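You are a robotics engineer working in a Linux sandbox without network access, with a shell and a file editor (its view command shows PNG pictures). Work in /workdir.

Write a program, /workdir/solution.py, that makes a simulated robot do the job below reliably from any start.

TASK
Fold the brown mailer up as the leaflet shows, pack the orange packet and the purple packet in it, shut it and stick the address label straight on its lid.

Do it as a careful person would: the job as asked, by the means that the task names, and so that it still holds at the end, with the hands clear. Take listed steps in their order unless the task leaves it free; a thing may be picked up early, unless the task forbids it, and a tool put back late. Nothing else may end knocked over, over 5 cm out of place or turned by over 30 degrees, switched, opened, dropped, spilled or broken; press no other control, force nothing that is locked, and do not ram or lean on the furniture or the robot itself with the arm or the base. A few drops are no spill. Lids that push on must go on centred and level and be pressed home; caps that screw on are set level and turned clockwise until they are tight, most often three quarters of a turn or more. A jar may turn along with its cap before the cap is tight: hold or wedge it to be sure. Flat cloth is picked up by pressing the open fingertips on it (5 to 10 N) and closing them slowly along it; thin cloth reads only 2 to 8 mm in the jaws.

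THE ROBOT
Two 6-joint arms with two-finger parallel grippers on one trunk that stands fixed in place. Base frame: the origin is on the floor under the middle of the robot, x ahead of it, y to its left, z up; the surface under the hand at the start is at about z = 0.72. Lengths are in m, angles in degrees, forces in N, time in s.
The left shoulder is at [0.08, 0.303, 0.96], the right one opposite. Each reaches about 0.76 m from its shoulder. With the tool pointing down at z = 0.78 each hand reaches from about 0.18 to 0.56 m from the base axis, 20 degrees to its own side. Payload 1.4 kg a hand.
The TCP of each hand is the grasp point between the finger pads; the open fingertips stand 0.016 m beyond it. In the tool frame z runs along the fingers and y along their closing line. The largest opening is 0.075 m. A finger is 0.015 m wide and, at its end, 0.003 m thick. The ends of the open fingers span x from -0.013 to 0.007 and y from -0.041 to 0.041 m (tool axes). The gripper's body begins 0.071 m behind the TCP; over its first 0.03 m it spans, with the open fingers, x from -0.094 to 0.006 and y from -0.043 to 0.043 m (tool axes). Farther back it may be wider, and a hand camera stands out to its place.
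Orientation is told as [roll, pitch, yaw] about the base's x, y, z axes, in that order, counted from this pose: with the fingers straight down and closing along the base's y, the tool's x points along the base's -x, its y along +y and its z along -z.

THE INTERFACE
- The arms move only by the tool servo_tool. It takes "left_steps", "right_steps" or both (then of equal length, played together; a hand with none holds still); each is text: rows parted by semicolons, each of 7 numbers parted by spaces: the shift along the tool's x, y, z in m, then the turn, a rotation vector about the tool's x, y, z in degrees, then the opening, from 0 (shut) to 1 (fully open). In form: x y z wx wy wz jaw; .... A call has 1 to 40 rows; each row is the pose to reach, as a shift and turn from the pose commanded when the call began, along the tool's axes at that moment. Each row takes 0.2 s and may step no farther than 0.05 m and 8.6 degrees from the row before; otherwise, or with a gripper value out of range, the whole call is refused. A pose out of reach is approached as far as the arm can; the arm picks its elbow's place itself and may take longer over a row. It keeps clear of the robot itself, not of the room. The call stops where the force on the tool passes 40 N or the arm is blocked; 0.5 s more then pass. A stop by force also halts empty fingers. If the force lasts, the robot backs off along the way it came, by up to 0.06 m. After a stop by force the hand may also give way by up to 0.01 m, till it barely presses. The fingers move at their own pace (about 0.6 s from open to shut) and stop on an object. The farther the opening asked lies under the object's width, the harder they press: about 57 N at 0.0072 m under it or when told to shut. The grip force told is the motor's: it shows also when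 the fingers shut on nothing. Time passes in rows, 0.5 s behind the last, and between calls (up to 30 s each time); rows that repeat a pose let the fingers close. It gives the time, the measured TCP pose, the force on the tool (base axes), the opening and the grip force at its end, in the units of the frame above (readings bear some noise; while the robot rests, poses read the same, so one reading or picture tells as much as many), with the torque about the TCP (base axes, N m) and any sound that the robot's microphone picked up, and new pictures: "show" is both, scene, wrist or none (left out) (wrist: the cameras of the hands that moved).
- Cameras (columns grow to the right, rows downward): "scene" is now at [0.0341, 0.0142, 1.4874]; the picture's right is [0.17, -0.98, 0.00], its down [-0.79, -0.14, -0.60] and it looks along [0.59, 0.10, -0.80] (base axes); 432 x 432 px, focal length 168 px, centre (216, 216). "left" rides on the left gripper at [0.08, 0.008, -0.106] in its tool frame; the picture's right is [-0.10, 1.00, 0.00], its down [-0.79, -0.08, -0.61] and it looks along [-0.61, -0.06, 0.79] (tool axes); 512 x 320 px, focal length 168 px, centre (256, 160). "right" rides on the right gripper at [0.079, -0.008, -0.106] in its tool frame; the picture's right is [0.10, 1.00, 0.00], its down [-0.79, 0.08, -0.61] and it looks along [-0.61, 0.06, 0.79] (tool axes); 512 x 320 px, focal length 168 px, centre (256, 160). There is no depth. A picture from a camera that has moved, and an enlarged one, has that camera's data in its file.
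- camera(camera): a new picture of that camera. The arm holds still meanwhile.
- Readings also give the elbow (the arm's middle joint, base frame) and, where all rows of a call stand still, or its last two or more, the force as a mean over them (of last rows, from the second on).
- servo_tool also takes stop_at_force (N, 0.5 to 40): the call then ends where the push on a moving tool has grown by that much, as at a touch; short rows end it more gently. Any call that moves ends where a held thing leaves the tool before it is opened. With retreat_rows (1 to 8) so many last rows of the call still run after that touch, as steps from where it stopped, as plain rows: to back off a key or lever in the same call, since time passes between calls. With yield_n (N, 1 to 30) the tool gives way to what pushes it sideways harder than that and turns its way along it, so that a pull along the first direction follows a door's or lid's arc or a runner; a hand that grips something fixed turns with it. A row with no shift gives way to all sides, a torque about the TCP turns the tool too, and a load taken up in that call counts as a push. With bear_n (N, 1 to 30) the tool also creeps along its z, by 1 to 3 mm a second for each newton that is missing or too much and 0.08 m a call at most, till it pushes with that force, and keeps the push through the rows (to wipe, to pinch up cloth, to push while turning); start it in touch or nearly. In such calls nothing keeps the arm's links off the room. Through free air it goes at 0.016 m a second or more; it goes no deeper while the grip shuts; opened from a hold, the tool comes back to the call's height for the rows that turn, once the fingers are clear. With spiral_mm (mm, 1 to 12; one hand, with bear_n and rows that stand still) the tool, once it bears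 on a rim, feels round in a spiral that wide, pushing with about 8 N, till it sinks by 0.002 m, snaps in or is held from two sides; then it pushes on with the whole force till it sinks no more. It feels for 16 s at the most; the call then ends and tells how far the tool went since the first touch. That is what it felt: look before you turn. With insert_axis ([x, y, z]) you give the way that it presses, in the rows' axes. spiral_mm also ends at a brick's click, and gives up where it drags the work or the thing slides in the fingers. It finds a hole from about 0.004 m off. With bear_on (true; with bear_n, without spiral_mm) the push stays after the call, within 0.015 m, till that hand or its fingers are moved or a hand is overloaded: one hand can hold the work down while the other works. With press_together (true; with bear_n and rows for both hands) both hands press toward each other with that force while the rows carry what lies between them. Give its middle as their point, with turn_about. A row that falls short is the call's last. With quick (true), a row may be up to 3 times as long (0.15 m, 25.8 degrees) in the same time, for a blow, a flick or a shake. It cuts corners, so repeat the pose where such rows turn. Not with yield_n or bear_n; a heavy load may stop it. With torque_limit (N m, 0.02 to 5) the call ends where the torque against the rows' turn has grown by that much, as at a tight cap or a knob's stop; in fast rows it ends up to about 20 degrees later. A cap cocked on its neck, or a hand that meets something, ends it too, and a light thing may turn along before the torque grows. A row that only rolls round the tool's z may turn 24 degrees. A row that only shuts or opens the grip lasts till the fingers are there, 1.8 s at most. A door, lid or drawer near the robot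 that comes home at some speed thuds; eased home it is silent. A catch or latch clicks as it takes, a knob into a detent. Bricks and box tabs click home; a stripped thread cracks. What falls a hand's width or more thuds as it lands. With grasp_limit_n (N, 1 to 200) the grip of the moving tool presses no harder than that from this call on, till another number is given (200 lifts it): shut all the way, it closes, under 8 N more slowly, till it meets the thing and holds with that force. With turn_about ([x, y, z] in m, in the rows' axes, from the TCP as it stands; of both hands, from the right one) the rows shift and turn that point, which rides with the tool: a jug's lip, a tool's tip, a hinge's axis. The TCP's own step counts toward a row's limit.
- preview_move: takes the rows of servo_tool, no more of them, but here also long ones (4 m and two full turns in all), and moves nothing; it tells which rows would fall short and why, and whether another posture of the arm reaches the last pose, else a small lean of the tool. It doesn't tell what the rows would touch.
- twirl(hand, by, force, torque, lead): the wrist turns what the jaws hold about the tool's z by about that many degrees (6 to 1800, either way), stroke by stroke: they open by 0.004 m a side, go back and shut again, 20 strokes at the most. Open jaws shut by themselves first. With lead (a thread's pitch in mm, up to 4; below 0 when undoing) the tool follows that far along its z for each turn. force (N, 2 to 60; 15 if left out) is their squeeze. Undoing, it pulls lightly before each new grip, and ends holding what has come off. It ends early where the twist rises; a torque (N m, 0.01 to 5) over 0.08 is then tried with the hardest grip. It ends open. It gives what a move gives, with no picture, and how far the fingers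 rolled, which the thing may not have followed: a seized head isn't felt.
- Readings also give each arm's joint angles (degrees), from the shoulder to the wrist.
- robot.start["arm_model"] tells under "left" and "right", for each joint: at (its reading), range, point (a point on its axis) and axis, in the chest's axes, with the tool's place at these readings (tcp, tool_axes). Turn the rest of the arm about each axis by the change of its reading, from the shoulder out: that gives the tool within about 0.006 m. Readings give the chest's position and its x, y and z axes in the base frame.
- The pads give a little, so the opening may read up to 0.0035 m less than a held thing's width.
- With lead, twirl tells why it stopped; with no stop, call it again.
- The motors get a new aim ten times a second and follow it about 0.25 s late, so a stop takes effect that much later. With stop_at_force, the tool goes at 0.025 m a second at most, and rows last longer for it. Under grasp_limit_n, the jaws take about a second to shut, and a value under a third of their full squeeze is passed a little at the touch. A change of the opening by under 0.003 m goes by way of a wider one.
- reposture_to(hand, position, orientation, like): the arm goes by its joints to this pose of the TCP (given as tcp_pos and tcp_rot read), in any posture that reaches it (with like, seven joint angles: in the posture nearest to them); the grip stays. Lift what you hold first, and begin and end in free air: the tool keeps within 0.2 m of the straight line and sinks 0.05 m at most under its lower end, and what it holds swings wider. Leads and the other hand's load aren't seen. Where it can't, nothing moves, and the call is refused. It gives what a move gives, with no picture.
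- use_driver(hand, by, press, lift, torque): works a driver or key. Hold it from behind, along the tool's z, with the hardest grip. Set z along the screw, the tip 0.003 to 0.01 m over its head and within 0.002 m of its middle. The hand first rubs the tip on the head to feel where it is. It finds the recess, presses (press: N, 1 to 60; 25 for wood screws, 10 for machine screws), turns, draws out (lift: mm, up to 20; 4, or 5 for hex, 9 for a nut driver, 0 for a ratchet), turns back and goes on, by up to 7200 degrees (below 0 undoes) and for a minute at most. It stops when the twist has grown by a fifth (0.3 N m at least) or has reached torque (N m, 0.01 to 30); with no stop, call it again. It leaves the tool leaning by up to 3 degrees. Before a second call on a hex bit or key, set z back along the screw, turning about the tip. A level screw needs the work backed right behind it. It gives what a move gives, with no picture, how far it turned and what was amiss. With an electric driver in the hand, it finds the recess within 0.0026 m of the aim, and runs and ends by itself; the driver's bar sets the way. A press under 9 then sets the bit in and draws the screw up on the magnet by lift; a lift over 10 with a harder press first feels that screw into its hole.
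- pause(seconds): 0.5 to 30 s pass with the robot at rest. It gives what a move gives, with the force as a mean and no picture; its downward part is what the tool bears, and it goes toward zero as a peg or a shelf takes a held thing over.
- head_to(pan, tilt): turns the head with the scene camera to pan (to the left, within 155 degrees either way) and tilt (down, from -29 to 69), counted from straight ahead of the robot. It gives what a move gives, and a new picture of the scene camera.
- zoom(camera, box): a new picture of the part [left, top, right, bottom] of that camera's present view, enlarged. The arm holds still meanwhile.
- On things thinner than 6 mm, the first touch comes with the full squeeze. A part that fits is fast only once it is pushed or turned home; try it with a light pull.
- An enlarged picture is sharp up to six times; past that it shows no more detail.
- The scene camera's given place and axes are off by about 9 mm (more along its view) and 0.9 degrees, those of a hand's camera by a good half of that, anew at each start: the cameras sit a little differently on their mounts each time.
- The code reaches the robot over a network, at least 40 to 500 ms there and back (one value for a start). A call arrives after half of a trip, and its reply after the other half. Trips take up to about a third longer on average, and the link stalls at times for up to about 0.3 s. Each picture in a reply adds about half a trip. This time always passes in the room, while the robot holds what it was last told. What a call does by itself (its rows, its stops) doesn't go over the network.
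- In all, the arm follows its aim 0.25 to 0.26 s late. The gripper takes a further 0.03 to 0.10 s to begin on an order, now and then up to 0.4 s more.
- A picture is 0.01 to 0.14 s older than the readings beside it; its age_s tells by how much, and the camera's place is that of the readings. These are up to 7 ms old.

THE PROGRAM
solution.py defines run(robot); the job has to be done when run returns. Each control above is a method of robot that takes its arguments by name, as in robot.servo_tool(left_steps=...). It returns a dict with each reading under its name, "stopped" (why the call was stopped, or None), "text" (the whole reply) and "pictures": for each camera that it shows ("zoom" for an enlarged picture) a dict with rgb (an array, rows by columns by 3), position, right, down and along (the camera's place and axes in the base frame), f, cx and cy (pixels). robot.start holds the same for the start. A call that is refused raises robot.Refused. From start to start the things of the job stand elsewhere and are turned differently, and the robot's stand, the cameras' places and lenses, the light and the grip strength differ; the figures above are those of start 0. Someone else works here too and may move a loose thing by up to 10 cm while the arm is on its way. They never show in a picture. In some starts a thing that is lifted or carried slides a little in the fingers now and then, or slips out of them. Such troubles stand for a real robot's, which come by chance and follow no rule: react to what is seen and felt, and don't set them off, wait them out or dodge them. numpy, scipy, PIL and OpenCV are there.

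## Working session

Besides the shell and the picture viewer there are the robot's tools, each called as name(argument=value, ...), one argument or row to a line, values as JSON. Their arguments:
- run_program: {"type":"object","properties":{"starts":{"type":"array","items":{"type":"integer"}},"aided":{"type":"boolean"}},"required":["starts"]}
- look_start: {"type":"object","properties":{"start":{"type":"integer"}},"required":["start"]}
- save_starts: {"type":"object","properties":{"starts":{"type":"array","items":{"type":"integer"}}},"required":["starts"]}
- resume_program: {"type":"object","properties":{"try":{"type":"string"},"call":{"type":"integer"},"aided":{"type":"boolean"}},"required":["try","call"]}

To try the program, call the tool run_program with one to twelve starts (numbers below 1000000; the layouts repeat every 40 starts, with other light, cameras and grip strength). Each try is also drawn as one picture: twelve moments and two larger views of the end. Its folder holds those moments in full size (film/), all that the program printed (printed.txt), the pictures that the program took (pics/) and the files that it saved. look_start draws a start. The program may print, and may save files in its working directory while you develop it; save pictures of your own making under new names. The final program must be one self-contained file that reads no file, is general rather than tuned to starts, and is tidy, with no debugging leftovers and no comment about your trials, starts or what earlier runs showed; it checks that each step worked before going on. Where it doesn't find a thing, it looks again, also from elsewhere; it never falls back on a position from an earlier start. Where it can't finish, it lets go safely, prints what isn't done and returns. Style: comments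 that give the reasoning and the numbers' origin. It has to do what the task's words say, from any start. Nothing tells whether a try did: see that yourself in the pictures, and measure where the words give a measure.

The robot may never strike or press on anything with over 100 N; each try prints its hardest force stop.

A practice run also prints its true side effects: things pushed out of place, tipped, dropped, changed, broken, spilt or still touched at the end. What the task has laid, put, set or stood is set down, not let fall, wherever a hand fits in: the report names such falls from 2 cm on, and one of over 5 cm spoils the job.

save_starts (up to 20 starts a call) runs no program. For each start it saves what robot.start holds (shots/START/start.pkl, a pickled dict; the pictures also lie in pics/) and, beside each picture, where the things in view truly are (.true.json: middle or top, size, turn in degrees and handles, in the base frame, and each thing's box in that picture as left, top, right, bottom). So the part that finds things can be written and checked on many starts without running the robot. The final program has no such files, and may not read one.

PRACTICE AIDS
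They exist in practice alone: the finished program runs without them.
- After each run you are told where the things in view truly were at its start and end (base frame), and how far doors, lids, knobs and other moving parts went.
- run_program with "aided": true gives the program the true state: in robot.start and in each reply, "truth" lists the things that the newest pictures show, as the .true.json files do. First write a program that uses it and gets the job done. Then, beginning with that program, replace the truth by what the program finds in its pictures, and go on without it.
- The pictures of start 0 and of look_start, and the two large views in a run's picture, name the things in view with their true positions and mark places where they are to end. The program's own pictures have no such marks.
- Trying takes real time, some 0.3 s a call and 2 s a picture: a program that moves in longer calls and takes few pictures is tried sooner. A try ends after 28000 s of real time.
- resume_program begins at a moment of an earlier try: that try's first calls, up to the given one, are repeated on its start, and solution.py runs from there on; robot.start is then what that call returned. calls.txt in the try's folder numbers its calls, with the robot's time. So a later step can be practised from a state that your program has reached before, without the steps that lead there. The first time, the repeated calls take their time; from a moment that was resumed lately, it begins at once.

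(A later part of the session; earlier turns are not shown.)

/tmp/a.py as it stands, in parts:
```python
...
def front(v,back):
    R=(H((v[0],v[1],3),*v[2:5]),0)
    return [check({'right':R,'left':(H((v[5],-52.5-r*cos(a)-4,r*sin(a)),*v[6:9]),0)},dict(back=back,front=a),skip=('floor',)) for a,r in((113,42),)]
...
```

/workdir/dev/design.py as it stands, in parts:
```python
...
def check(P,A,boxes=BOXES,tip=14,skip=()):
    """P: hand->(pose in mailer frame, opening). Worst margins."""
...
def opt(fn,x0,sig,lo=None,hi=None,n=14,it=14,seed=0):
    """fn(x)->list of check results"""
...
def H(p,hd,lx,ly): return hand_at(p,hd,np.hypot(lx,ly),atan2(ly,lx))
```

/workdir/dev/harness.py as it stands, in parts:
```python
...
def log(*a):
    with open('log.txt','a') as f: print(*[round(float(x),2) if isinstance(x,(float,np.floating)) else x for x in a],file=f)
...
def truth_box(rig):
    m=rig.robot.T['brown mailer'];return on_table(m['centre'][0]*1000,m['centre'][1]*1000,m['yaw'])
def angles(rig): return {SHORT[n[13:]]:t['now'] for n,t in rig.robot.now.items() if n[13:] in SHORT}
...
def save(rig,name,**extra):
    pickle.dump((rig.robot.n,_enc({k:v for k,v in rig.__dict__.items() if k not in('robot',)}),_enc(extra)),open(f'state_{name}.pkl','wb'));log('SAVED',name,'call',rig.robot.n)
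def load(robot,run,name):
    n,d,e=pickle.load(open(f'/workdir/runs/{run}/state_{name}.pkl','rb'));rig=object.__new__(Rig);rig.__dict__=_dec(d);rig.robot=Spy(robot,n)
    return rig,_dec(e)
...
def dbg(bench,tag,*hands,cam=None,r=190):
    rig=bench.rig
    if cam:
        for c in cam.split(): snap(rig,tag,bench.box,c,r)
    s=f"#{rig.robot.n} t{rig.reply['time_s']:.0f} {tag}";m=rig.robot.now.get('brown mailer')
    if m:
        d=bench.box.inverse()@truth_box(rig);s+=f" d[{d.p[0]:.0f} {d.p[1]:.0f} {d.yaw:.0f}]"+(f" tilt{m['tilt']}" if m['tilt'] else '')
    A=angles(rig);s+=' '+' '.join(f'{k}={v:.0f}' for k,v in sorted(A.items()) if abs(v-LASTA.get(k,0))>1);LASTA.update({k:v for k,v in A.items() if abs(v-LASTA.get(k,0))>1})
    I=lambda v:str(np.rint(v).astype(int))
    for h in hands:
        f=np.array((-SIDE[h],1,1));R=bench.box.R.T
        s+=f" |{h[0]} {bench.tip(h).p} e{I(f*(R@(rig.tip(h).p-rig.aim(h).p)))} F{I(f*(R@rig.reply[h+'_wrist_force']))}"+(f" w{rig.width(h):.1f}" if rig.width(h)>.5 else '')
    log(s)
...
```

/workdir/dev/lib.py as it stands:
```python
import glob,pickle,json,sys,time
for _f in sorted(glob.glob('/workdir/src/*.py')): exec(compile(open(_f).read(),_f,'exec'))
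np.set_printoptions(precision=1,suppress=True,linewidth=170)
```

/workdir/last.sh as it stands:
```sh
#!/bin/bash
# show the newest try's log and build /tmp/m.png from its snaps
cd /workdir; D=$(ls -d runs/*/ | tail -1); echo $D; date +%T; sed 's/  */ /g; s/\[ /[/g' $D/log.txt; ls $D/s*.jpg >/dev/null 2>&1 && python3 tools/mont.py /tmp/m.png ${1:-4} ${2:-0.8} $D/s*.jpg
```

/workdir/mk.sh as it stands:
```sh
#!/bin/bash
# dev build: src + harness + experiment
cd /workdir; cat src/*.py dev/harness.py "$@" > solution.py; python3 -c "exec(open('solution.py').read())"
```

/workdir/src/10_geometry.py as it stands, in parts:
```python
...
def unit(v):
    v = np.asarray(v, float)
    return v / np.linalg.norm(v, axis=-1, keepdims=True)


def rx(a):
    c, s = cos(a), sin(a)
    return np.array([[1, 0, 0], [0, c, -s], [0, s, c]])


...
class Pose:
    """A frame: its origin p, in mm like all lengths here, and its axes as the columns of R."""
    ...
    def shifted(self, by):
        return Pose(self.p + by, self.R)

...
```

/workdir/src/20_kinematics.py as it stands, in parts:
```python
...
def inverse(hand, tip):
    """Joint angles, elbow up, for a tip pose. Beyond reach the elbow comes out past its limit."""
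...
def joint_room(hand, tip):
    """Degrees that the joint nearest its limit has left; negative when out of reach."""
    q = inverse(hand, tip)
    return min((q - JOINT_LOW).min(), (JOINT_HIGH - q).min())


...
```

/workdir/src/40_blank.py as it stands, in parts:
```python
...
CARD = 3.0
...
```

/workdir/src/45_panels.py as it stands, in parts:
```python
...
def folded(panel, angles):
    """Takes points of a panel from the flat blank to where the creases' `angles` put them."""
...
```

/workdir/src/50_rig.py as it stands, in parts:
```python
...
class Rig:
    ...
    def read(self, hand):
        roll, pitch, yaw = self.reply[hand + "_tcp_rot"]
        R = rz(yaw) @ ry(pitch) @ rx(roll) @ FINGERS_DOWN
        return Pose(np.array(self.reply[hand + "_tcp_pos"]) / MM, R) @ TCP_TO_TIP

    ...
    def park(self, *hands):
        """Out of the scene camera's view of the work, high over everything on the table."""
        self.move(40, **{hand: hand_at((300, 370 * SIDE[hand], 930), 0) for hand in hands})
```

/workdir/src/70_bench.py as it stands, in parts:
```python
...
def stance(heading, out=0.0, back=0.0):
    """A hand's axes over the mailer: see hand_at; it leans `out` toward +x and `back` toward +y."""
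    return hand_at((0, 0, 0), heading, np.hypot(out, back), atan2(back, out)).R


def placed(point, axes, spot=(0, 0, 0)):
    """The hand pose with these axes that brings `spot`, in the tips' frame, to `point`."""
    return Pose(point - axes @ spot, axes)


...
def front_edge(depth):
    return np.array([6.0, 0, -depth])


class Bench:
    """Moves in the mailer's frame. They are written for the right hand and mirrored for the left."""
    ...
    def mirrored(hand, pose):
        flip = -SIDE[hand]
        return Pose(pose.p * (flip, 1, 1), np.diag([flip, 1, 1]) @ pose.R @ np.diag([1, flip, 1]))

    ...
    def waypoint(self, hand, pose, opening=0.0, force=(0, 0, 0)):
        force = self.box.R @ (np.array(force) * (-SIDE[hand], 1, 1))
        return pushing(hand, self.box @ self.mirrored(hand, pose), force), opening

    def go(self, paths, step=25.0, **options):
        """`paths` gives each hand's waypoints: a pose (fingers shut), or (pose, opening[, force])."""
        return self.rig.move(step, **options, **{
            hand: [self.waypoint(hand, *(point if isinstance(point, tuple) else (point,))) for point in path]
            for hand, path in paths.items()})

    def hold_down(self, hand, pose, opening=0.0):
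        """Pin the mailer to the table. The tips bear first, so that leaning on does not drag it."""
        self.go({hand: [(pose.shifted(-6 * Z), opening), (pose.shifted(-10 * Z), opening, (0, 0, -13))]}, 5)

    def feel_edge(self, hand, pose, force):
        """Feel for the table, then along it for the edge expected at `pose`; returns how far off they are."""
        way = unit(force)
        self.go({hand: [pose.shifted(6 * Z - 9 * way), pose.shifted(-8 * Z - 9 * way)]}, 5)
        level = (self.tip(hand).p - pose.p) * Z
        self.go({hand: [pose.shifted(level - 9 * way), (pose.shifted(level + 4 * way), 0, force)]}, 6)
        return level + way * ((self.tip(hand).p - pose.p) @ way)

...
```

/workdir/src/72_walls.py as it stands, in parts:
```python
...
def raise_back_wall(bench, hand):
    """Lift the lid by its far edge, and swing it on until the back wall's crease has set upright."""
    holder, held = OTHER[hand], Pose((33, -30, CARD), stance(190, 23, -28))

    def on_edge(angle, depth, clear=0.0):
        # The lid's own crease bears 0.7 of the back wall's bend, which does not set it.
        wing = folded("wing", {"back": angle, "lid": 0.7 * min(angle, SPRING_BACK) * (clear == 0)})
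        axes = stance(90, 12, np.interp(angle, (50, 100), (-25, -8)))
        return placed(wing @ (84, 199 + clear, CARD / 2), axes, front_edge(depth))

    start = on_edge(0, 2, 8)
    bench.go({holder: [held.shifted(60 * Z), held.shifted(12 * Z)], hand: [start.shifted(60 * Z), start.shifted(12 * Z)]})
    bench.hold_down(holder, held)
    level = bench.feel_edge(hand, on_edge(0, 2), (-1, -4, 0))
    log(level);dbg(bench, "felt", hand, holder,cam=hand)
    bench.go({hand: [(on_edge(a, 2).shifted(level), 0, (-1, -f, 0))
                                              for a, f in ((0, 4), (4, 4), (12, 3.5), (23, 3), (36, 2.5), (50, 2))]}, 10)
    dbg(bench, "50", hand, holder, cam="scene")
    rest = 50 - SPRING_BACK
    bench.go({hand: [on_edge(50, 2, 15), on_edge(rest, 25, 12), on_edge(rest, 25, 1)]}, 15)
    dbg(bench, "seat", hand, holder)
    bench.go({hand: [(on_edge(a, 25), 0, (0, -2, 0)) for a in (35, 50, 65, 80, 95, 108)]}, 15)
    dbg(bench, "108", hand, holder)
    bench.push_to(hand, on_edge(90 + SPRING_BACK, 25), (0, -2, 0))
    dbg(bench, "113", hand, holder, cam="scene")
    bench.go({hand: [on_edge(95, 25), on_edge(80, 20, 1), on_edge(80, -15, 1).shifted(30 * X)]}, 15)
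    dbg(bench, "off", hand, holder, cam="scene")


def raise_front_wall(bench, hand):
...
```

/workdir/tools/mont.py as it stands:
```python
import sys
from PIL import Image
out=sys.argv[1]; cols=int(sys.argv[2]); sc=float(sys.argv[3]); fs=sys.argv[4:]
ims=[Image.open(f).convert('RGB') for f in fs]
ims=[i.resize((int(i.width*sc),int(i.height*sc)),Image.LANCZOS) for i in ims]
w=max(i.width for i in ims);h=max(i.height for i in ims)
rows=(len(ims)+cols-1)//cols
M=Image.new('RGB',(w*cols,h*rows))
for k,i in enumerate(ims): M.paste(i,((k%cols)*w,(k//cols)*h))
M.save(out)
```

resume_program(
  try="006_start1",
  call=25,
  aided=true,
)

```text
start 1: the program ran to its end; ended at 75 s after 13 calls; force stops 0; side effects: none; picture: runs/017_start1/film.png
truly, at the start (base frame, m): brown mailer middle [0.414, -0.024, 0.721], turned -91.0 degrees; orange packet middle [0.505, 0.259, 0.728], turned 54.0 degrees; brown mailer inside top [0.418, -0.024, 0.723], turned -91.0 degrees; purple packet middle [0.601, 0.2, 0.728], turned 85.0 degrees; address label middle [0.459, -0.368, 0.795], turned -84.0 degrees; brown mailer right front ear middle [0.333, -0.125, 0.721], turned to -0.0 degrees (shut 90.0, open 0.0); pin cap middle [0.38, 0.535, 0.738], turned -47.0 degrees; brown mailer right wall top middle [0.412, -0.166, 0.721], turned to 0.0 degrees (shut 90.0, open 0.0); brown mailer right outer wall middle [0.412, -0.135, 0.721], turned to -0.0 degrees (shut 90.0, open 0.0); brown mailer right inner wall middle [0.411, -0.196, 0.721], turned to 0.0 degrees (shut 90.0, open 0.0); brown mailer front wall middle [0.334, -0.023, 0.721], turned to 0.0 degrees (shut 90.0, open 0.0); wooden hub middle [0.39, 0.615, 0.746], turned -118.0 degrees;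 axle cap middle [0.445, 0.534, 0.742], turned 81.0 degrees; brown mailer right back ear middle [0.491, -0.128, 0.721], turned to 0.0 degrees (shut 90.0, open 0.0); bobbin cradle middle [0.465, 0.58, 0.73], turned -90.0 degrees; brown mailer back wall middle [0.494, -0.025, 0.721], turned to -0.0 degrees (shut 90.0, open 0.0)
truly, at the end (base frame, m): brown mailer middle [0.417, -0.026, 0.722], turned -91.0 degrees; orange packet middle [0.505, 0.259, 0.728], turned 54.0 degrees; brown mailer inside top [0.421, -0.026, 0.723], turned -91.0 degrees; purple packet middle [0.601, 0.2, 0.728], turned 85.0 degrees; address label middle [0.459, -0.368, 0.795], turned -84.0 degrees; brown mailer front wall middle [0.338, -0.024, 0.722], turned to 0.1 degrees (shut 90.0, open 0.0); brown mailer left front ear middle [0.341, 0.079, 0.722], turned to 0.0 degrees (shut 90.0, open 0.0); brown mailer left outer wall middle [0.42, 0.085, 0.722], turned to 0.0 degrees (shut 90.0, open 0.0); brown mailer left wall top middle [0.42, 0.116, 0.722], turned to -0.0 degrees (shut 90.0, open 0.0); brown mailer back wall middle [0.498, -0.027, 0.722], turned to 0.0 degrees (shut 90.0, open 0.0); brown mailer left back ear middle [0.498, 0.076, 0.722], turned to 0.0 degrees (shut 90.0, open 0.0); brown mailer left inner wall middle [0.421, 0.146, 0.722], turned to -0.0 degrees (shut 90.0, open 0.0); brown mailer right front ear middle [0.337, -0.127, 0.722], turned to 0.0 degrees (shut 90.0, open 0.0); brown mailer right outer wall middle [0.415, -0.137, 0.722], turned to 0.0 degrees (shut 90.0, open 0.0); brown mailer right back ear middle [0.494, -0.13, 0.722], turned to 0.0 degrees (shut 90.0, open 0.0); brown mailer right wall top middle [0.415, -0.168, 0.722], turned to -0.0 degrees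 (shut 90.0, open 0.0)
truly, parts that move: brown mailer right front ear turns from 90 (shut) to 0 (open) degrees: -0 at the start, -0 to -0 on the way, 0 at the end; brown mailer right wall top turns from 90 (shut) to 0 (open) degrees: 0 at the start, 0 to 0 on the way, -0 at the end; brown mailer right outer wall turns from 90 (shut) to 0 (open) degrees: -0 at the start, -0 to -0 on the way, 0 at the end; brown mailer right inner wall turns from 90 (shut) to 0 (open) degrees: 0 at the start, 0 to 0 on the way, -0 at the end; brown mailer front wall turns from 90 (shut) to 0 (open) degrees: 0 at the start, 0 to 0.1 on the way, 0.1 at the end; brown mailer right back ear turns from 90 (shut) to 0 (open) degrees: 0 at the start, 0 to 0 on the way, 0 at the end; brown mailer back wall turns from 90 (shut) to 0 (open) degrees: -0 at the start, -0 to 0.6 on the way, 0 at the end; brown mailer left inner wall turns from 90 (shut) to 0 (open) degrees: 0 at the start, 0 to 0 on the way, -0 at the end
```

```bash
cd /workdir && ./last.sh 4 0.9
```

```text
runs/017_start1/
16:12:21
[0.9 3.6 -4. ]
#30 t55 felt d[-2 4 0] |r [81.7 209.6 0.4] e[2 28 9] F[3 -3 1] |l [35.5 -28.4 -5.2] e[-21 33 29] F[3 -10 29]
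#32 t60 50 d[-1 4 0] |r [81.4 125.3 120. ] e[0 0 -2] F[-3 10 -1] |l [35.1 -28. -5.1] e[-21 33 29] F[3 -9 28]
#33 t63 seat d[-1 4 0] |r [80.4 198.2 45.4] e[1 -2 -3] F[-4 11 -2] |l [35. -27.7 -5. ] e[-21 33 29] F[3 -10 29]
#34 t68 108 d[-1 4 0] |r [82.1 -17.5 104.4] e[2 -1 -1] F[-2 6 -1] |l [35. -27.4 -4.9] e[-21 34 29] F[3 -9 28]
#35 t68 113 d[-1 4 0] |r [82.1 -17.5 104.4] e[2 -1 -1] F[-2 6 -1] |l [35. -27.4 -4.9] e[-21 34 29] F[3 -9 28]
#37 t72 off d[-1 5 0] |r [116.2 82.3 161.5] e[-1 2 -1] F[-3 8 0] |l [34.9 -27.1 -4.7] e[-21 34 29] F[4 -9 28]
SAVED back call 38
```

View /tmp/m.png

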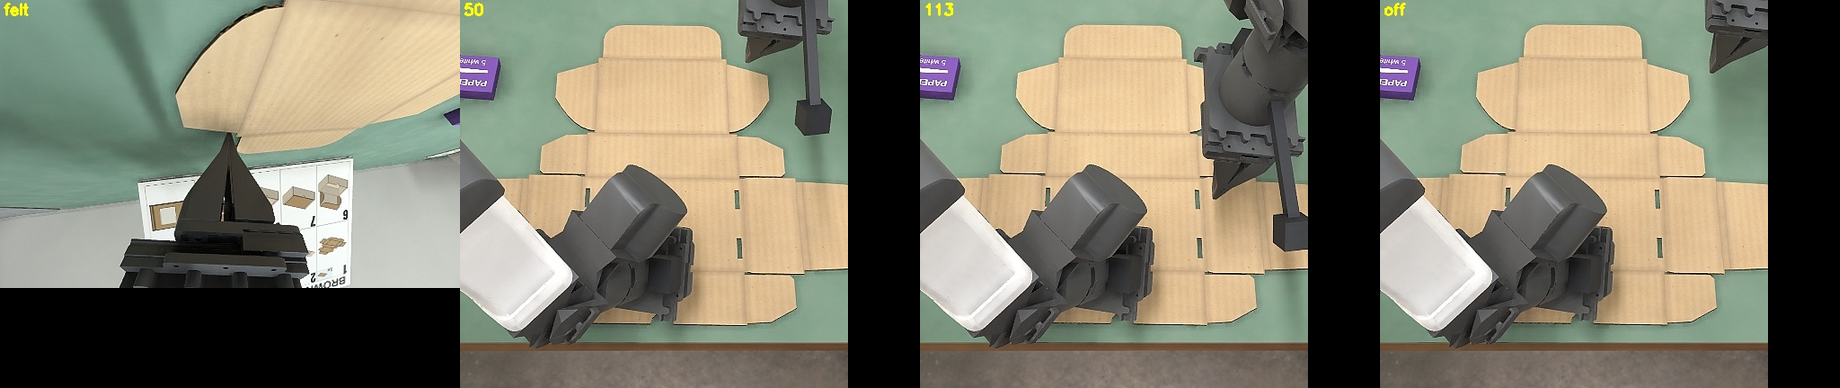

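```bash
cd /workdir && cat > dev/e1.py <<'E'
def main(robot):
    rig,e=load(robot,'006_start1','cal');bench=Bench(rig,e['B']);hand='right'
    held=Pose((20,0,3),stance(135,10,-10))
    bench.go({'left':[(held.shifted(60*Z),75),(held.shifted(12*Z),75)],hand:[Pose((100,180,80),stance(90,0,-25))]})
    bench.hold_down('left',held,75);dbg(bench,'held','left')
    C=np.array([(a,b,0) for a in(-6,6) for b in(-3.3,3.3)])
    W=((86,198,0),unit((-.34,-.94,0)),'wing',4);E=((92,104.4,0),-Y,'back ear',6)
    for (pt,way,panel,f),o in((W,(90,0,-27)),(W,(90,-6,-30)),(W,(70,-8,-30)),(W,(55,10,-22)),(W,(55,10,-28)),(W,(40,15,-22)),(W,(40,15,-28)),(W,(110,-4,-26)),(W,(160,15,-22)),(W,(160,15,-30)),(W,(135,8,-24)),(E,(180,15,-10)),(E,(170,10,-10))):
        R=stance(*o);c=C@R.T;spot=C[np.argmax(c@way-c[:,2])]
        def at(a): return placed(folded(panel,dict(back=a,lid=.7*a))@pt,R,spot)
        room=joint_room(hand,bench.waypoint(hand,at(0).shifted(-9*way-8*Z))[0])
        if room<3: log(o,'no reach',room);continue
        bench.go({hand:[at(0).shifted(30*Z-9*way)]})
        level=bench.feel_edge(hand,at(0),f*way)
        bench.go({hand:[(at(a).shifted(level),0,f*way) for a in(0,4,9,14)]},8)
        dbg(bench,f'{o} room{room:.0f} {level}')
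        log(angles(rig).get('B'))
        bench.go({hand:[at(14).shifted(-20*way+10*Z)]})
E
./mk.sh dev/e1.py
```

```text
(no output)
```

resume_program(
  try="006_start1",
  call=25,
  aided=true,
)

```text
start 1: the program ran to its end; ended at 88 s after 21 calls; force stops 0; side effects: ord mailer is still touched; ord mailer right dust is still touched; picture: runs/018_start1/film.png
truly, at the start (base frame, m): brown mailer middle [0.414, -0.024, 0.721], turned -91.0 degrees; orange packet middle [0.505, 0.259, 0.728], turned 54.0 degrees; brown mailer inside top [0.418, -0.024, 0.723], turned -91.0 degrees; purple packet middle [0.601, 0.2, 0.728], turned 85.0 degrees; address label middle [0.459, -0.368, 0.795], turned -84.0 degrees; brown mailer right front ear middle [0.333, -0.125, 0.721], turned to -0.0 degrees (shut 90.0, open 0.0); pin cap middle [0.38, 0.535, 0.738], turned -47.0 degrees; brown mailer right wall top middle [0.412, -0.166, 0.721], turned to 0.0 degrees (shut 90.0, open 0.0); brown mailer right outer wall middle [0.412, -0.135, 0.721], turned to -0.0 degrees (shut 90.0, open 0.0); brown mailer right inner wall middle [0.411, -0.196, 0.721], turned to 0.0 degrees (shut 90.0, open 0.0); brown mailer front wall middle [0.334, -0.023, 0.721], turned to 0.0 degrees (shut 90.0, open 0.0); wooden hub middle [0.39, 0.615, 0.746], turned -118.0 degrees; axle cap middle [0.445, 0.534, 0.742], turned 81.0 degrees; brown mailer right back ear middle [0.491, -0.128, 0.721], turned to 0.0 degrees (shut 90.0, open 0.0); bobbin cradle middle [0.465, 0.58, 0.73], turned -90.0 degrees; brown mailer back wall middle [0.494, -0.025, 0.721], turned to -0.0 degrees (shut 90.0, open 0.0)
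truly, at the end (base frame, m): brown mailer middle [0.414, -0.024, 0.721], turned -91.0 degrees; orange packet middle [0.505, 0.259, 0.728], turned 54.0 degrees; brown mailer inside top [0.418, -0.024, 0.723], turned -91.0 degrees; purple packet middle [0.601, 0.2, 0.728], turned 85.0 degrees; brown mailer right lid wing middle [0.569, -0.118, 0.744], turned to 3.6 degrees (shut 90.0, open 0.0); brown mailer front wall middle [0.334, -0.022, 0.722], turned to 0.0 degrees (shut 90.0, open 0.0); brown mailer back wall middle [0.493, -0.025, 0.726], turned to 8.4 degrees (shut 90.0, open 0.0); brown mailer left outer wall middle [0.415, 0.087, 0.721], turned to 0.0 degrees (shut 90.0, open 0.0); brown mailer tuck flap middle [0.642, -0.027, 0.763], turned to -0.1 degrees (shut 90.0, open 0.0); brown mailer lid middle [0.57, -0.026, 0.743], turned to 6.9 degrees (shut 90.0, open 0.0); brown mailer left front ear middle [0.336, 0.08, 0.722], turned to 0.0 degrees (shut 90.0, open 0.0); brown mailer left back ear middle [0.493, 0.078, 0.725], turned to 0.0 degrees (shut 90.0, open 0.0); brown mailer left wall top middle [0.416, 0.118, 0.722], turned to -0.0 degrees (shut 90.0, open 0.0); brown mailer right back ear middle [0.49, -0.128, 0.725], turned to 0.0 degrees (shut 90.0, open 0.0); brown mailer right outer wall middle [0.412, -0.135, 0.721], turned to 0.0 degrees (shut 90.0, open 0.0); brown mailer right front ear middle [0.333, -0.125, 0.722], turned to 0.0 degrees (shut 90.0, open 0.0)
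truly, parts that move: brown mailer right front ear turns from 90 (shut) to 0 (open) degrees: -0 at the start, -0 to -0 on the way, 0 at the end; brown mailer right wall top turns from 90 (shut) to 0 (open) degrees: 0 at the start, 0 to 0 on the way, 0 at the end; brown mailer right outer wall turns from 90 (shut) to 0 (open) degrees: -0 at the start, -0 to -0 on the way, 0 at the end; brown mailer right inner wall turns from 90 (shut) to 0 (open) degrees: 0 at the start, 0 to 0 on the way, 0 at the end; brown mailer front wall turns from 90 (shut) to 0 (open) degrees: 0 at the start, 0 to 0 on the way, 0 at the end; brown mailer right back ear turns from 90 (shut) to 0 (open) degrees: 0 at the start, 0 to 0 on the way, 0 at the end; brown mailer back wall turns from 90 (shut) to 0 (open) degrees: -0 at the start, -0 to 12 on the way, 8.4 at the end; brown mailer left inner wall turns from 90 (shut) to 0 (open) degrees: 0 at the start, 0 to 0 on the way, -0 at the end
```

```bash
cd /workdir && ./last.sh 4 0.9
```

```text
runs/018_start1/
16:14:14
#27 t50 held d[-5 -2 0] |l [23.1 -4.7 -4.5] e[-8 8 18] F[0 -1 29] w74.8
#31 t58 (90, 0, -27) room26 [-0.6 -1.8 -3.9] d[-5 -2 0] 
0.0
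#36 t68 (90, -6, -30) room28 [-0.5 -1.4 -3.9] d[-5 -2 0] 
0.0
#41 t78 (70, -8, -30) room30 [-0.3 -0.8 -3.8] d[-5 -2 0] B=12 Lid=10 Rw=4
12.0
 ! 42 right hand out of reach: row 1 (row 1: the arm would meet the other arm; short by 0.005 m and 0.0 degrees)
 ! 43 right hand out of reach: row 1 (row 1: the arm would meet the other arm; short by 0.007 m and 6.0 degrees)
 ! 46 right hand out of reach: row 8 (row 8: the arm would meet the other arm; short by 0.006 m and 0.0 degrees)
EXC AssertionError() [('main', 'bench.go({hand:[(at(a).shifted(level),0,f*way) for a in(0,4,'), ('go', 'return self.rig.move(step, **options, **{'), ('move', 'stopped = self.send({hand: path[first:first + 40] for hand, '), ('_send2', 'return _send(s,rows,o)')]
```

```bash
cd /workdir && python3 - <<'E'
s=open('src/70_bench.py').read()
s=s.replace("[(pose.shifted(-6 * Z), opening), (pose.shifted(-10 * Z), opening, (0, 0, -13))]","[(pose.shifted(-2 * Z), opening, (0, 0, -f)) for f in (0, 17)]")
open('src/70_bench.py','w').write(s)
s=open('dev/harness.py').read()
s=s.replace("d=bench.box.inverse()@truth_box(rig);","d=bench.box.inverse()@truth_box(rig);d=rig.__dict__.setdefault('d0',d).inverse()@d;")
open('dev/harness.py','w').write(s)
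s=open('dev/e1.py').read()
s=s.replace("Pose((20,0,3),stance(135,10,-10))","Pose((33,-30,3),stance(190,23,-28))").replace(",75)",",0)").replace("    bench.hold_down","    dbg(bench,'');bench.hold_down")
a=s.index("    for (pt");b=s.index("\n",a)
s=s[:a]+"    W2=W[:3]+(2,);W6=W[:3]+(6,)\n    for (pt,way,panel,f),o in((W,(70,-8,-22)),(W2,(70,-8,-22)),(W6,(70,-8,-22)),(W,(70,-11,-31)),(W2,(70,-11,-31)),(W,(70,0,-26)),(W,(60,-10,-24)),(W,(80,-6,-26)),(W,(55,10,-26)),(W,(40,15,-26)),(W,(160,15,-22)),(W,(160,10,-26)),(W2,(160,10,-26)),(W,(145,10,-24)),(E,(180,15,-10)),(E,(170,10,-10))):"+s[b:]
s=s.replace("        log(angles(rig).get('B'))\n","").replace("{level}')","{level} B{angles(rig).get(\"B\")}')")
open('dev/e1.py','w').write(s)
E
./mk.sh dev/e1.py
```

```text
(no output)
```

resume_program(
  try="006_start1",
  call=25,
  aided=true,
)

```text
start 1: the program ran to its end; ended at 80 s after 18 calls; force stops 0; side effects: ord mailer is still touched; picture: runs/019_start1/film.png
truly, at the start (base frame, m): brown mailer middle [0.414, -0.024, 0.721], turned -91.0 degrees; orange packet middle [0.505, 0.259, 0.728], turned 54.0 degrees; brown mailer inside top [0.418, -0.024, 0.723], turned -91.0 degrees; purple packet middle [0.601, 0.2, 0.728], turned 85.0 degrees; address label middle [0.459, -0.368, 0.795], turned -84.0 degrees; brown mailer right front ear middle [0.333, -0.125, 0.721], turned to -0.0 degrees (shut 90.0, open 0.0); pin cap middle [0.38, 0.535, 0.738], turned -47.0 degrees; brown mailer right wall top middle [0.412, -0.166, 0.721], turned to 0.0 degrees (shut 90.0, open 0.0); brown mailer right outer wall middle [0.412, -0.135, 0.721], turned to -0.0 degrees (shut 90.0, open 0.0); brown mailer right inner wall middle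 [0.411, -0.196, 0.721], turned to 0.0 degrees (shut 90.0, open 0.0); brown mailer front wall middle [0.334, -0.023, 0.721], turned to 0.0 degrees (shut 90.0, open 0.0); wooden hub middle [0.39, 0.615, 0.746], turned -118.0 degrees; axle cap middle [0.445, 0.534, 0.742], turned 81.0 degrees; brown mailer right back ear middle [0.491, -0.128, 0.721], turned to 0.0 degrees (shut 90.0, open 0.0); bobbin cradle middle [0.465, 0.58, 0.73], turned -90.0 degrees; brown mailer back wall middle [0.494, -0.025, 0.721], turned to -0.0 degrees (shut 90.0, open 0.0)
truly, at the end (base frame, m): brown mailer middle [0.416, -0.025, 0.721], turned -91.0 degrees; orange packet middle [0.505, 0.259, 0.728], turned 54.0 degrees; brown mailer inside top [0.42, -0.025, 0.723], turned -91.0 degrees; purple packet middle [0.601, 0.2, 0.728], turned 85.0 degrees; brown mailer front wall middle [0.337, -0.024, 0.722], turned to 0.1 degrees (shut 90.0, open 0.0); brown mailer left front ear middle [0.339, 0.079, 0.722], turned to 0.0 degrees (shut 90.0, open 0.0); brown mailer left outer wall middle [0.418, 0.086, 0.722], turned to 0.1 degrees (shut 90.0, open 0.0); brown mailer right lid wing middle [0.574, -0.12, 0.723], turned to 0.8 degrees (shut 90.0, open 0.0); brown mailer left wall top middle [0.419, 0.116, 0.722], turned to -0.0 degrees (shut 90.0, open 0.0); brown mailer tuck flap middle [0.649, -0.029, 0.723], turned to -0.1 degrees (shut 90.0, open 0.0); brown mailer back wall middle [0.496, -0.027, 0.722], turned to 0.1 degrees (shut 90.0, open 0.0); brown mailer lid middle [0.575, -0.028, 0.722], turned to 0.7 degrees (shut 90.0, open 0.0); brown mailer left back ear middle [0.496, 0.076, 0.722], turned to 0.0 degrees (shut 90.0, open 0.0); brown mailer left inner wall middle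 [0.419, 0.147, 0.722], turned to -0.0 degrees (shut 90.0, open 0.0); brown mailer right back ear middle [0.493, -0.129, 0.722], turned to -0.0 degrees (shut 90.0, open 0.0); brown mailer right front ear middle [0.336, -0.127, 0.722], turned to 0.0 degrees (shut 90.0, open 0.0)
truly, parts that move: brown mailer right front ear turns from 90 (shut) to 0 (open) degrees: -0 at the start, -0 to -0 on the way, 0 at the end; brown mailer right wall top turns from 90 (shut) to 0 (open) degrees: 0 at the start, 0 to 0 on the way, 0 at the end; brown mailer right outer wall turns from 90 (shut) to 0 (open) degrees: -0 at the start, -0 to -0 on the way, -0 at the end; brown mailer right inner wall turns from 90 (shut) to 0 (open) degrees: 0 at the start, 0 to 0 on the way, 0 at the end; brown mailer front wall turns from 90 (shut) to 0 (open) degrees: 0 at the start, 0 to 0.1 on the way, 0.1 at the end; brown mailer right back ear turns from 90 (shut) to 0 (open) degrees: 0 at the start, 0 to 0 on the way, -0 at the end; brown mailer back wall turns from 90 (shut) to 0 (open) degrees: -0 at the start, -0 to 12 on the way, 0.1 at the end; brown mailer left inner wall turns from 90 (shut) to 0 (open) degrees: 0 at the start, 0 to 0 on the way, -0 at the end
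```

```bash
cd /workdir && ./last.sh 4 0.9
```

```text
runs/019_start1/
16:16:41
#26 t47 d[0 0 0] 
#27 t51 held d[1 2 0] |l [36.3 -32.9 -2.4] e[-28 38 31] F[2 -5 25]
(70, -8, -22) no reach -4.24
(70, -8, -22) no reach -4.24
(70, -8, -22) no reach -4.24
#31 t59 (70, -11, -31) room29 [0.5 1.5 -3.8] B11.7 d[1 2 0] B=12 Lid=10 Rw=4
#36 t69 (70, -11, -31) room29 [1.3 3.6 -3.3] B-0.0 d[1 2 0] B=-0 Lid=0 Rw=1
#41 t78 (70, 0, -26) room27 [0.5 1.3 -4.2] B12.0 d[1 2 0] B=12 Lid=10 Rw=5
 ! limit right [19.7 84.9 -76.2 61.8 -17.6 48. ]
EXC Refused('row 2 steps farther than a row can; nothing moved') [('main', 'bench.go({hand:[at(0).shifted(30*Z-9*way)]})'), ('go', 'return self.rig.move(step, **options, **{'), ('move', 'stopped = self.send({hand: path[first:first + 40] for hand, '), ('_send2', 'return _send(s,rows,o)')]
```

```bash
cd /workdir
python3 - <<'E'
s=open('src/72_walls.py').read()
s=s.replace('''axes = stance(90, 12, np.interp(angle, (50, 100), (-25, -8)))
        return placed(wing @ (84, 199 + clear, CARD / 2), axes, front_edge(depth))

    start = on_edge(0, 2, 8)''','''axes = stance(*blend(angle, {0: (70, -5, -30), 25: (70, -5, -30), 50: (75, 5, -28), 100: (85, 12, -8)}))
        return placed(wing @ (86, 198 + clear, 0), axes, front_edge(depth))

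    start = on_edge(0, 0, 8)''')
s=s.replace("on_edge(0, 2), (-1, -4, 0))","on_edge(0, 0), (-1.5, -4.2, 0))").replace("(on_edge(a, 2).shifted(level), 0, (-1, -f, 0))","(on_edge(a, 0).shifted(level), 0, (-0.34 * f, -0.94 * f, 0))").replace("((0, 4), (4, 4), (12, 3.5), (23, 3), (36, 2.5), (50, 2))","((0, 4.5), (4, 4.5), (12, 4), (23, 4), (36, 3.5), (50, 3))").replace("on_edge(50, 2, 15)","on_edge(50, 0, 15)")
open('src/72_walls.py','w').write(s)
s=open('src/10_geometry.py').read()
s=s.replace('''def rx(a):''','''def blend(at, table):
    """Linear interpolation between the rows of a table {where: row}."""
    return np.array([np.interp(at, list(table), column) for column in zip(*table.values())])


def rx(a):''')
open('src/10_geometry.py','w').write(s)
E
cat > dev/e1.py <<'E'
def main(robot):
    rig,e=load(robot,'006_start1','cal');bench=Bench(rig,e['B'])
    raise_back_wall(bench,'right')
    h=Pose((33,-30,20),stance(190,23,-28))
    bench.go({'left':[h.shifted(-17*Z),h],'right':[Pose((160,50,170),stance(90,12,-8)),Pose((160,-100,150),stance(135,12,-8))]})
    save(rig,'back',B=bench.box)
    raise_front_wall(bench,'right')
    save(rig,'front',B=bench.box)
E
./mk.sh dev/e1.py
```

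```text
(no output)
```

resume_program(
  try="006_start1",
  call=25,
  aided=true,
)

```text
start 1: the program ran to its end; ended at 98 s after 25 calls; force stops 0; side effects: ord mailer is still touched; picture: runs/020_start1/film.png
truly, at the start (base frame, m): brown mailer middle [0.414, -0.024, 0.721], turned -91.0 degrees; orange packet middle [0.505, 0.259, 0.728], turned 54.0 degrees; brown mailer inside top [0.418, -0.024, 0.723], turned -91.0 degrees; purple packet middle [0.601, 0.2, 0.728], turned 85.0 degrees; address label middle [0.459, -0.368, 0.795], turned -84.0 degrees; brown mailer right front ear middle [0.333, -0.125, 0.721], turned to -0.0 degrees (shut 90.0, open 0.0); pin cap middle [0.38, 0.535, 0.738], turned -47.0 degrees; brown mailer right wall top middle [0.412, -0.166, 0.721], turned to 0.0 degrees (shut 90.0, open 0.0); brown mailer right outer wall middle [0.412, -0.135, 0.721], turned to -0.0 degrees (shut 90.0, open 0.0); brown mailer right inner wall middle [0.411, -0.196, 0.721], turned to 0.0 degrees (shut 90.0, open 0.0); brown mailer front wall middle [0.334, -0.023, 0.721], turned to 0.0 degrees (shut 90.0, open 0.0); wooden hub middle [0.39, 0.615, 0.746], turned -118.0 degrees; axle cap middle [0.445, 0.534, 0.742], turned 81.0 degrees; brown mailer right back ear middle [0.491, -0.128, 0.721], turned to 0.0 degrees (shut 90.0, open 0.0); bobbin cradle middle [0.465, 0.58, 0.73], turned -90.0 degrees; brown mailer back wall middle [0.494, -0.025, 0.721], turned to -0.0 degrees (shut 90.0, open 0.0)
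truly, at the end (base frame, m): brown mailer middle [0.424, -0.029, 0.721], turned -86.0 degrees; orange packet middle [0.505, 0.259, 0.728], turned 54.0 degrees; brown mailer inside top [0.428, -0.029, 0.723], turned -86.0 degrees; purple packet middle [0.601, 0.2, 0.728], turned 85.0 degrees; brown mailer left outer wall middle [0.417, 0.082, 0.722], turned to 0.1 degrees (shut 90.0, open 0.0); brown mailer left wall top middle [0.416, 0.113, 0.722], turned to 0.0 degrees (shut 90.0, open 0.0); brown mailer left back ear middle [0.496, 0.079, 0.723], turned to 0.0 degrees (shut 90.0, open 0.0); brown mailer left front ear middle [0.34, 0.069, 0.722], turned to 0.0 degrees (shut 90.0, open 0.0); brown mailer left inner wall middle [0.414, 0.143, 0.722], turned to 0.0 degrees (shut 90.0, open 0.0); brown mailer back wall middle [0.504, -0.024, 0.723], turned to 3.1 degrees (shut 90.0, open 0.0); brown mailer right front ear middle [0.352, -0.136, 0.722], turned to 0.0 degrees (shut 90.0, open 0.0); brown mailer front wall middle [0.345, -0.034, 0.722], turned to 1.3 degrees (shut 90.0, open 0.0); brown mailer right outer wall middle [0.431, -0.14, 0.722], turned to 0.3 degrees (shut 90.0, open 0.0); brown mailer right wall top middle [0.433, -0.17, 0.722], turned to -0.0 degrees (shut 90.0, open 0.0); brown mailer left lid wing middle [0.577, 0.073, 0.726], turned to 0.0 degrees (shut 90.0, open 0.0); brown mailer lid middle [0.582, -0.019, 0.726], turned to -1.2 degrees (shut 90.0, open 0.0)
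truly, parts that move: brown mailer right front ear turns from 90 (shut) to 0 (open) degrees: -0 at the start, -0 to -0 on the way, 0 at the end; brown mailer right wall top turns from 90 (shut) to 0 (open) degrees: 0 at the start, 0 to 0 on the way, -0 at the end; brown mailer right outer wall turns from 90 (shut) to 0 (open) degrees: -0 at the start, -0 to 0.3 on the way, 0.3 at the end; brown mailer right inner wall turns from 90 (shut) to 0 (open) degrees: 0 at the start, 0 to 0 on the way, -0 at the end; brown mailer front wall turns from 90 (shut) to 0 (open) degrees: 0 at the start, 0 to 1.3 on the way, 1.3 at the end; brown mailer right back ear turns from 90 (shut) to 0 (open) degrees: 0 at the start, 0 to 0 on the way, 0 at the end; brown mailer back wall turns from 90 (shut) to 0 (open) degrees: -0 at the start, -0 to 3.1 on the way, 3.1 at the end; brown mailer left inner wall turns from 90 (shut) to 0 (open) degrees: 0 at the start, 0 to 0 on the way, 0 at the end
```

```bash
cd /workdir && ./last.sh 4 0.8
```

```text
runs/020_start1/
16:18:14
[0.2 0.6 -4. ]
#30 t55 felt d[0 0 0] |r [84.3 204.8 0.5] e[2 24 10] F[-1 13 -2] |l [37.5 -32.1 -2.1] e[-26 39 32] F[1 -6 25]
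#32 t60 50 d[0 0 0] B=2 Lid=-1 |r [85.4 118. 118.7] e[0 -1 -1] F[-4 8 -1] |l [37.4 -32. -2. ] e[-27 39 32] F[2 -6 25]
#33 t64 seat d[0 0 0] |r [89.8 199.4 45.5] e[0 -2 -3] F[-4 12 -3] |l [37.4 -31.9 -1.9] e[-27 39 32] F[1 -6 25]
#34 t68 108 d[0 0 0] |r [84.6 -15.1 103.4] e[2 -1 -2] F[-2 7 0] |l [37.4 -31.8 -1.9] e[-27 39 32] F[1 -5 26]
#35 t68 113 d[0 0 0] |r [84.6 -15.1 103.4] e[2 -1 -2] F[-2 7 0] |l [37.4 -31.8 -1.9] e[-27 39 32] F[1 -5 26]
#37 t72 off d[0 0 0] |r [118.4 82.6 160.5] e[-1 2 -1] F[-3 8 1] |l [37.3 -31.7 -1.8] e[-27 39 32] F[2 -6 25]
SAVED back call 38
[0. 8.5 -1.7]
#43 t86 felt d[2 3 2] |r [59.1 -101.9 0.7] e[10 -24 0] F[4 -10 3] |l [58.5 1.4 -3.8] e[-25 22 24] F[5 -1 28]
#45 t89 60 d[4 8 5] F=1 |r [51.2 -53.5 50.9] e[0 -1 0] F[-4 5 -3] |l [56.9 3.2 -3.1] e[-26 24 24] F[5 -1 26]
#46 t92 seat d[4 8 5] |r [55.3 -103.7 19.9] e[0 0 0] F[3 -5 1] |l [56.8 3.2 -3. ] e[-26 24 24] F[4 -2 25]
#47 t95 103 d[4 8 5] |r [49.8 -25.5 49.4] e[-2 -1 1] F[2 -5 1] |l [56.7 3.3 -3. ] e[-26 24 24] F[5 -2 26]
#48 t95 113 d[4 8 5] |r [49.8 -25.5 49.4] e[-2 -1 1] F[2 -5 1] |l [56.7 3.3 -3. ] e[-26 24 24] F[5 -2 26]
#50 t98 off d[4 8 5] |r [58.9 -70.6 78.9] e[1 1 -1] F[1 0 -3] |l [56.6 3.3 -3. ] e[-27 24 24] F[4 -2 26]
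SAVED front call 50
```

View /tmp/m.png

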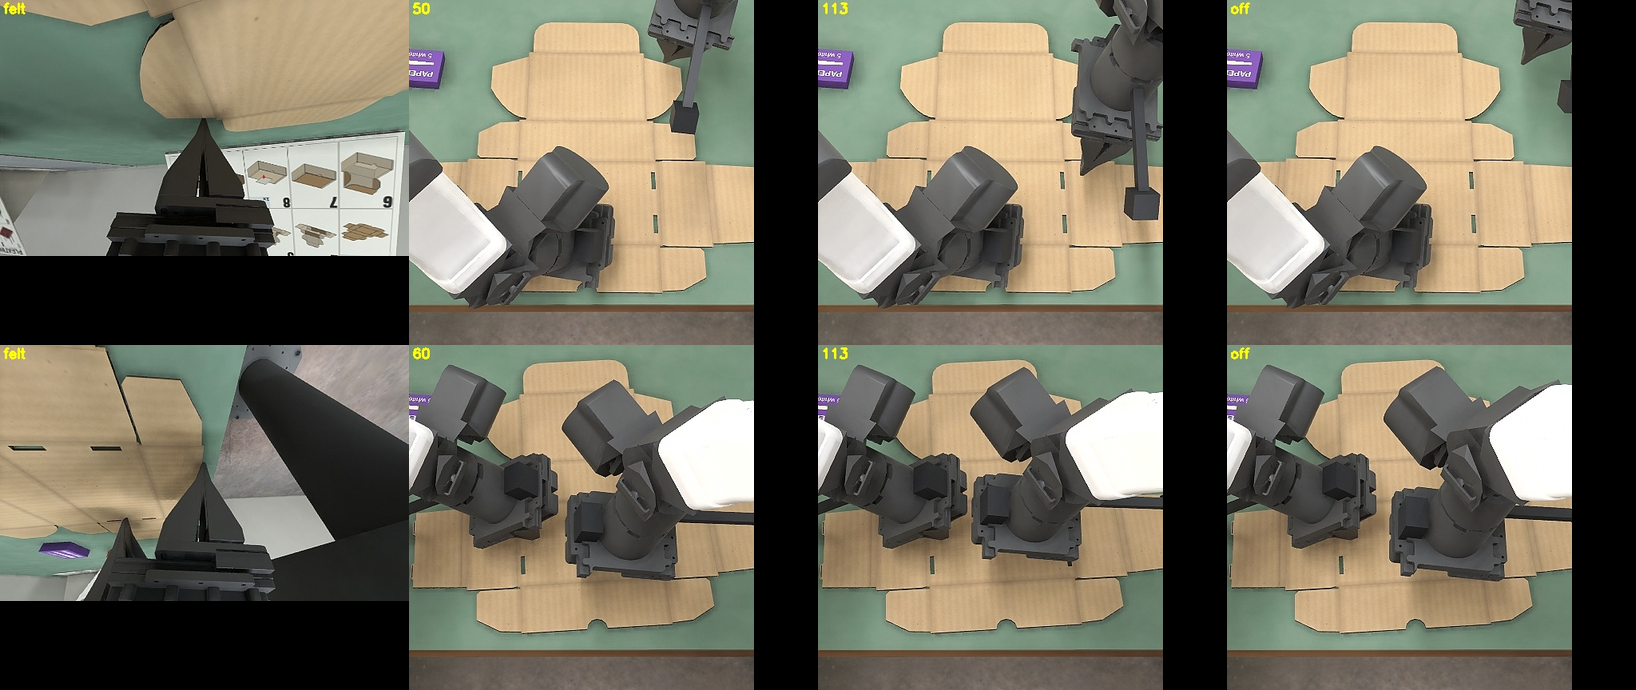

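```bash
cd /workdir && cat > /tmp/a.py <<'E'
exec(open('/workdir/dev/design.py').read())
M=lambda T:Bench.mirrored('left',T)
def back(v):
    L=(M(H((v[0],v[1],3),*v[2:5])),75)
    return [check({'left':L,'right':(placed(folded('back',dict(back=a))@(97,104.3,0),stance(180,v[5],l),(0,-22,0)),44)},dict(back=a),skip=('floor',),tip=20) for a,l in((0,5),(68,-36))]
opt(back,(-25,-10,135,25,-20,15),(10,8,25,10,10,4),(-50,-20,60,-10,-50,0),(-20,10,230,45,30,22),it=10)
def front(v):
    L=(M(H((v[0],v[1],3),*v[2:5])),40)
    return [check({'left':L,'right':(placed(folded('front',dict(front=a))@(v[0]*-1+55,-107.2,0),stance(180,v[5],l),(0,22,0)),44)},dict(back=87,front=a),skip=('floor',),tip=20) for a,l in((0,-5),(80,0))]
opt(front,(-5,10,170,35,-5,15),(10,8,25,10,10,4),(-20,-10,60,-10,-50,0),(30,30,230,45,30,22),it=10)
E
time python3 /tmp/a.py
```

```text
best 1.3 [-29.  -6. 128.  34. -29.  12.]
   ql=31/2,1 bar=22 cardl=13/L front ear table=9 qr=20/2,3 cardr=18/R back ear hands=23/finger,finger
   ql=31/2,1 bar=22 cardl=13/L front ear table=9 qr=29/2,2 cardr=12/R wing hands=2/finger,finger
best -0.7 [-18.  11. 186.  42. -11.  17.]
   ql=38/2,1 bar=24 cardl=7/lid table=7 qr=27/2,2 cardr=15/R front ear hands=2/finger,body
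   ql=38/2,1 bar=76 cardl=7/lid table=7 qr=43/2,2 cardr=21/front hands=3/finger,finger
real	0m21.989s
user	0m21.802s
sys	0m0.175s
```

```bash
cd /workdir && python3 - <<'E'
s=open('src/70_bench.py').read()
s=s.replace("def feel_edge(self, hand, pose, force):","def feel_edge(self, hand, pose, force, opening=0.0):")
s=s.replace("[pose.shifted(6 * Z - 9 * way), pose.shifted(-8 * Z - 9 * way)]","[(pose.shifted(z * Z - 7 * way), opening) for z in (6, -8)]")
s=s.replace("[pose.shifted(level - 9 * way), (pose.shifted(level + 4 * way), 0, force)]","[(pose.shifted(level - 7 * way), opening), (pose.shifted(level + 3 * way), opening, force)]")
open('src/70_bench.py','w').write(s)
E
cat > dev/e1.py <<'E'
def main(robot):
    rig,e=load(robot,'006_start1','cal');bench=Bench(rig,e['B']);hand='right';dbg(bench,'')
    for key,panel,pt,s,held in(('B','back',(95,104.4,0),-1,Pose((0,-10,3),stance(130,25,-25))),('F','front',(60,-107.2,0),1,Pose((30,10,3),stance(135,25,-25)))):
        way=s*Y
        def at(a,l,out): return placed(folded(panel,{panel:a})@pt,stance(180,out,-s*l),(0,s*22,0))
        bench.go({'left':[(held.shifted(40*Z),60),(held.shifted(12*Z),60)],hand:[(at(0,5,15).shifted(60*Z),44)]})
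        bench.hold_down('left',held,60);dbg(bench,'held','left')
        for l,out,f in((5,14,3),(5,14,5),(9,14,3),(9,14,5),(5,22,4),(5,6,4)):
            bench.go({hand:[(at(0,l,out).shifted(25*Z-7*way),44)]})
            level=bench.feel_edge(hand,at(0,l,out),f*way,44)
            bench.go({hand:[(at(a,l,out).shifted(level),44,(f+a/15)*way+a/8*Z) for a in(0,6,12,18)]},6)
            dbg(bench,f'{l,out,f} {level} {key}{angles(rig).get(key)}',hand)
            bench.go({hand:[(at(18,l,out).shifted(-15*way+10*Z),44)]})
        bench.go({'left':[(held,60),(held.shifted(20*Z),60)]},6)
    rig.park('left')
    for key,panel,pt,s in(('F','front',(50,-39,3),1),('B','back',(96,36,3),-1)):
        def at(l,op): return placed(pt,stance(180,12,s*l),(0,-s*op/2,0))
        bench.go({hand:[(at(-2.5,74).shifted(z*Z),74) for z in(50,10)]})
        bench.hold_down(hand,at(-2.5,74),74);dbg(bench,'pressed',hand,cam=hand)
        bench.go({hand:[(at(-2.5,68).shifted(-2*Z),0,(0,0,-17))]},grasp_limit_n=14,rest=3);dbg(bench,'pinched',hand,cam=hand)
        for l in(8,18,28,40):
            bench.go({hand:[(at(l,67).shifted(-2*Z),0,(0,0,-17))]},5);dbg(bench,f'l{l}',hand)
            if l>25 and s>0: break
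        dbg(bench,'top',cam=hand)
        bench.go({hand:[(at(l,67),75),(at(l,67).shifted(50*Z),75)]},grasp_limit_n=200);dbg(bench,'rel')
E
./mk.sh dev/e1.py
```

```text
(no output)
```

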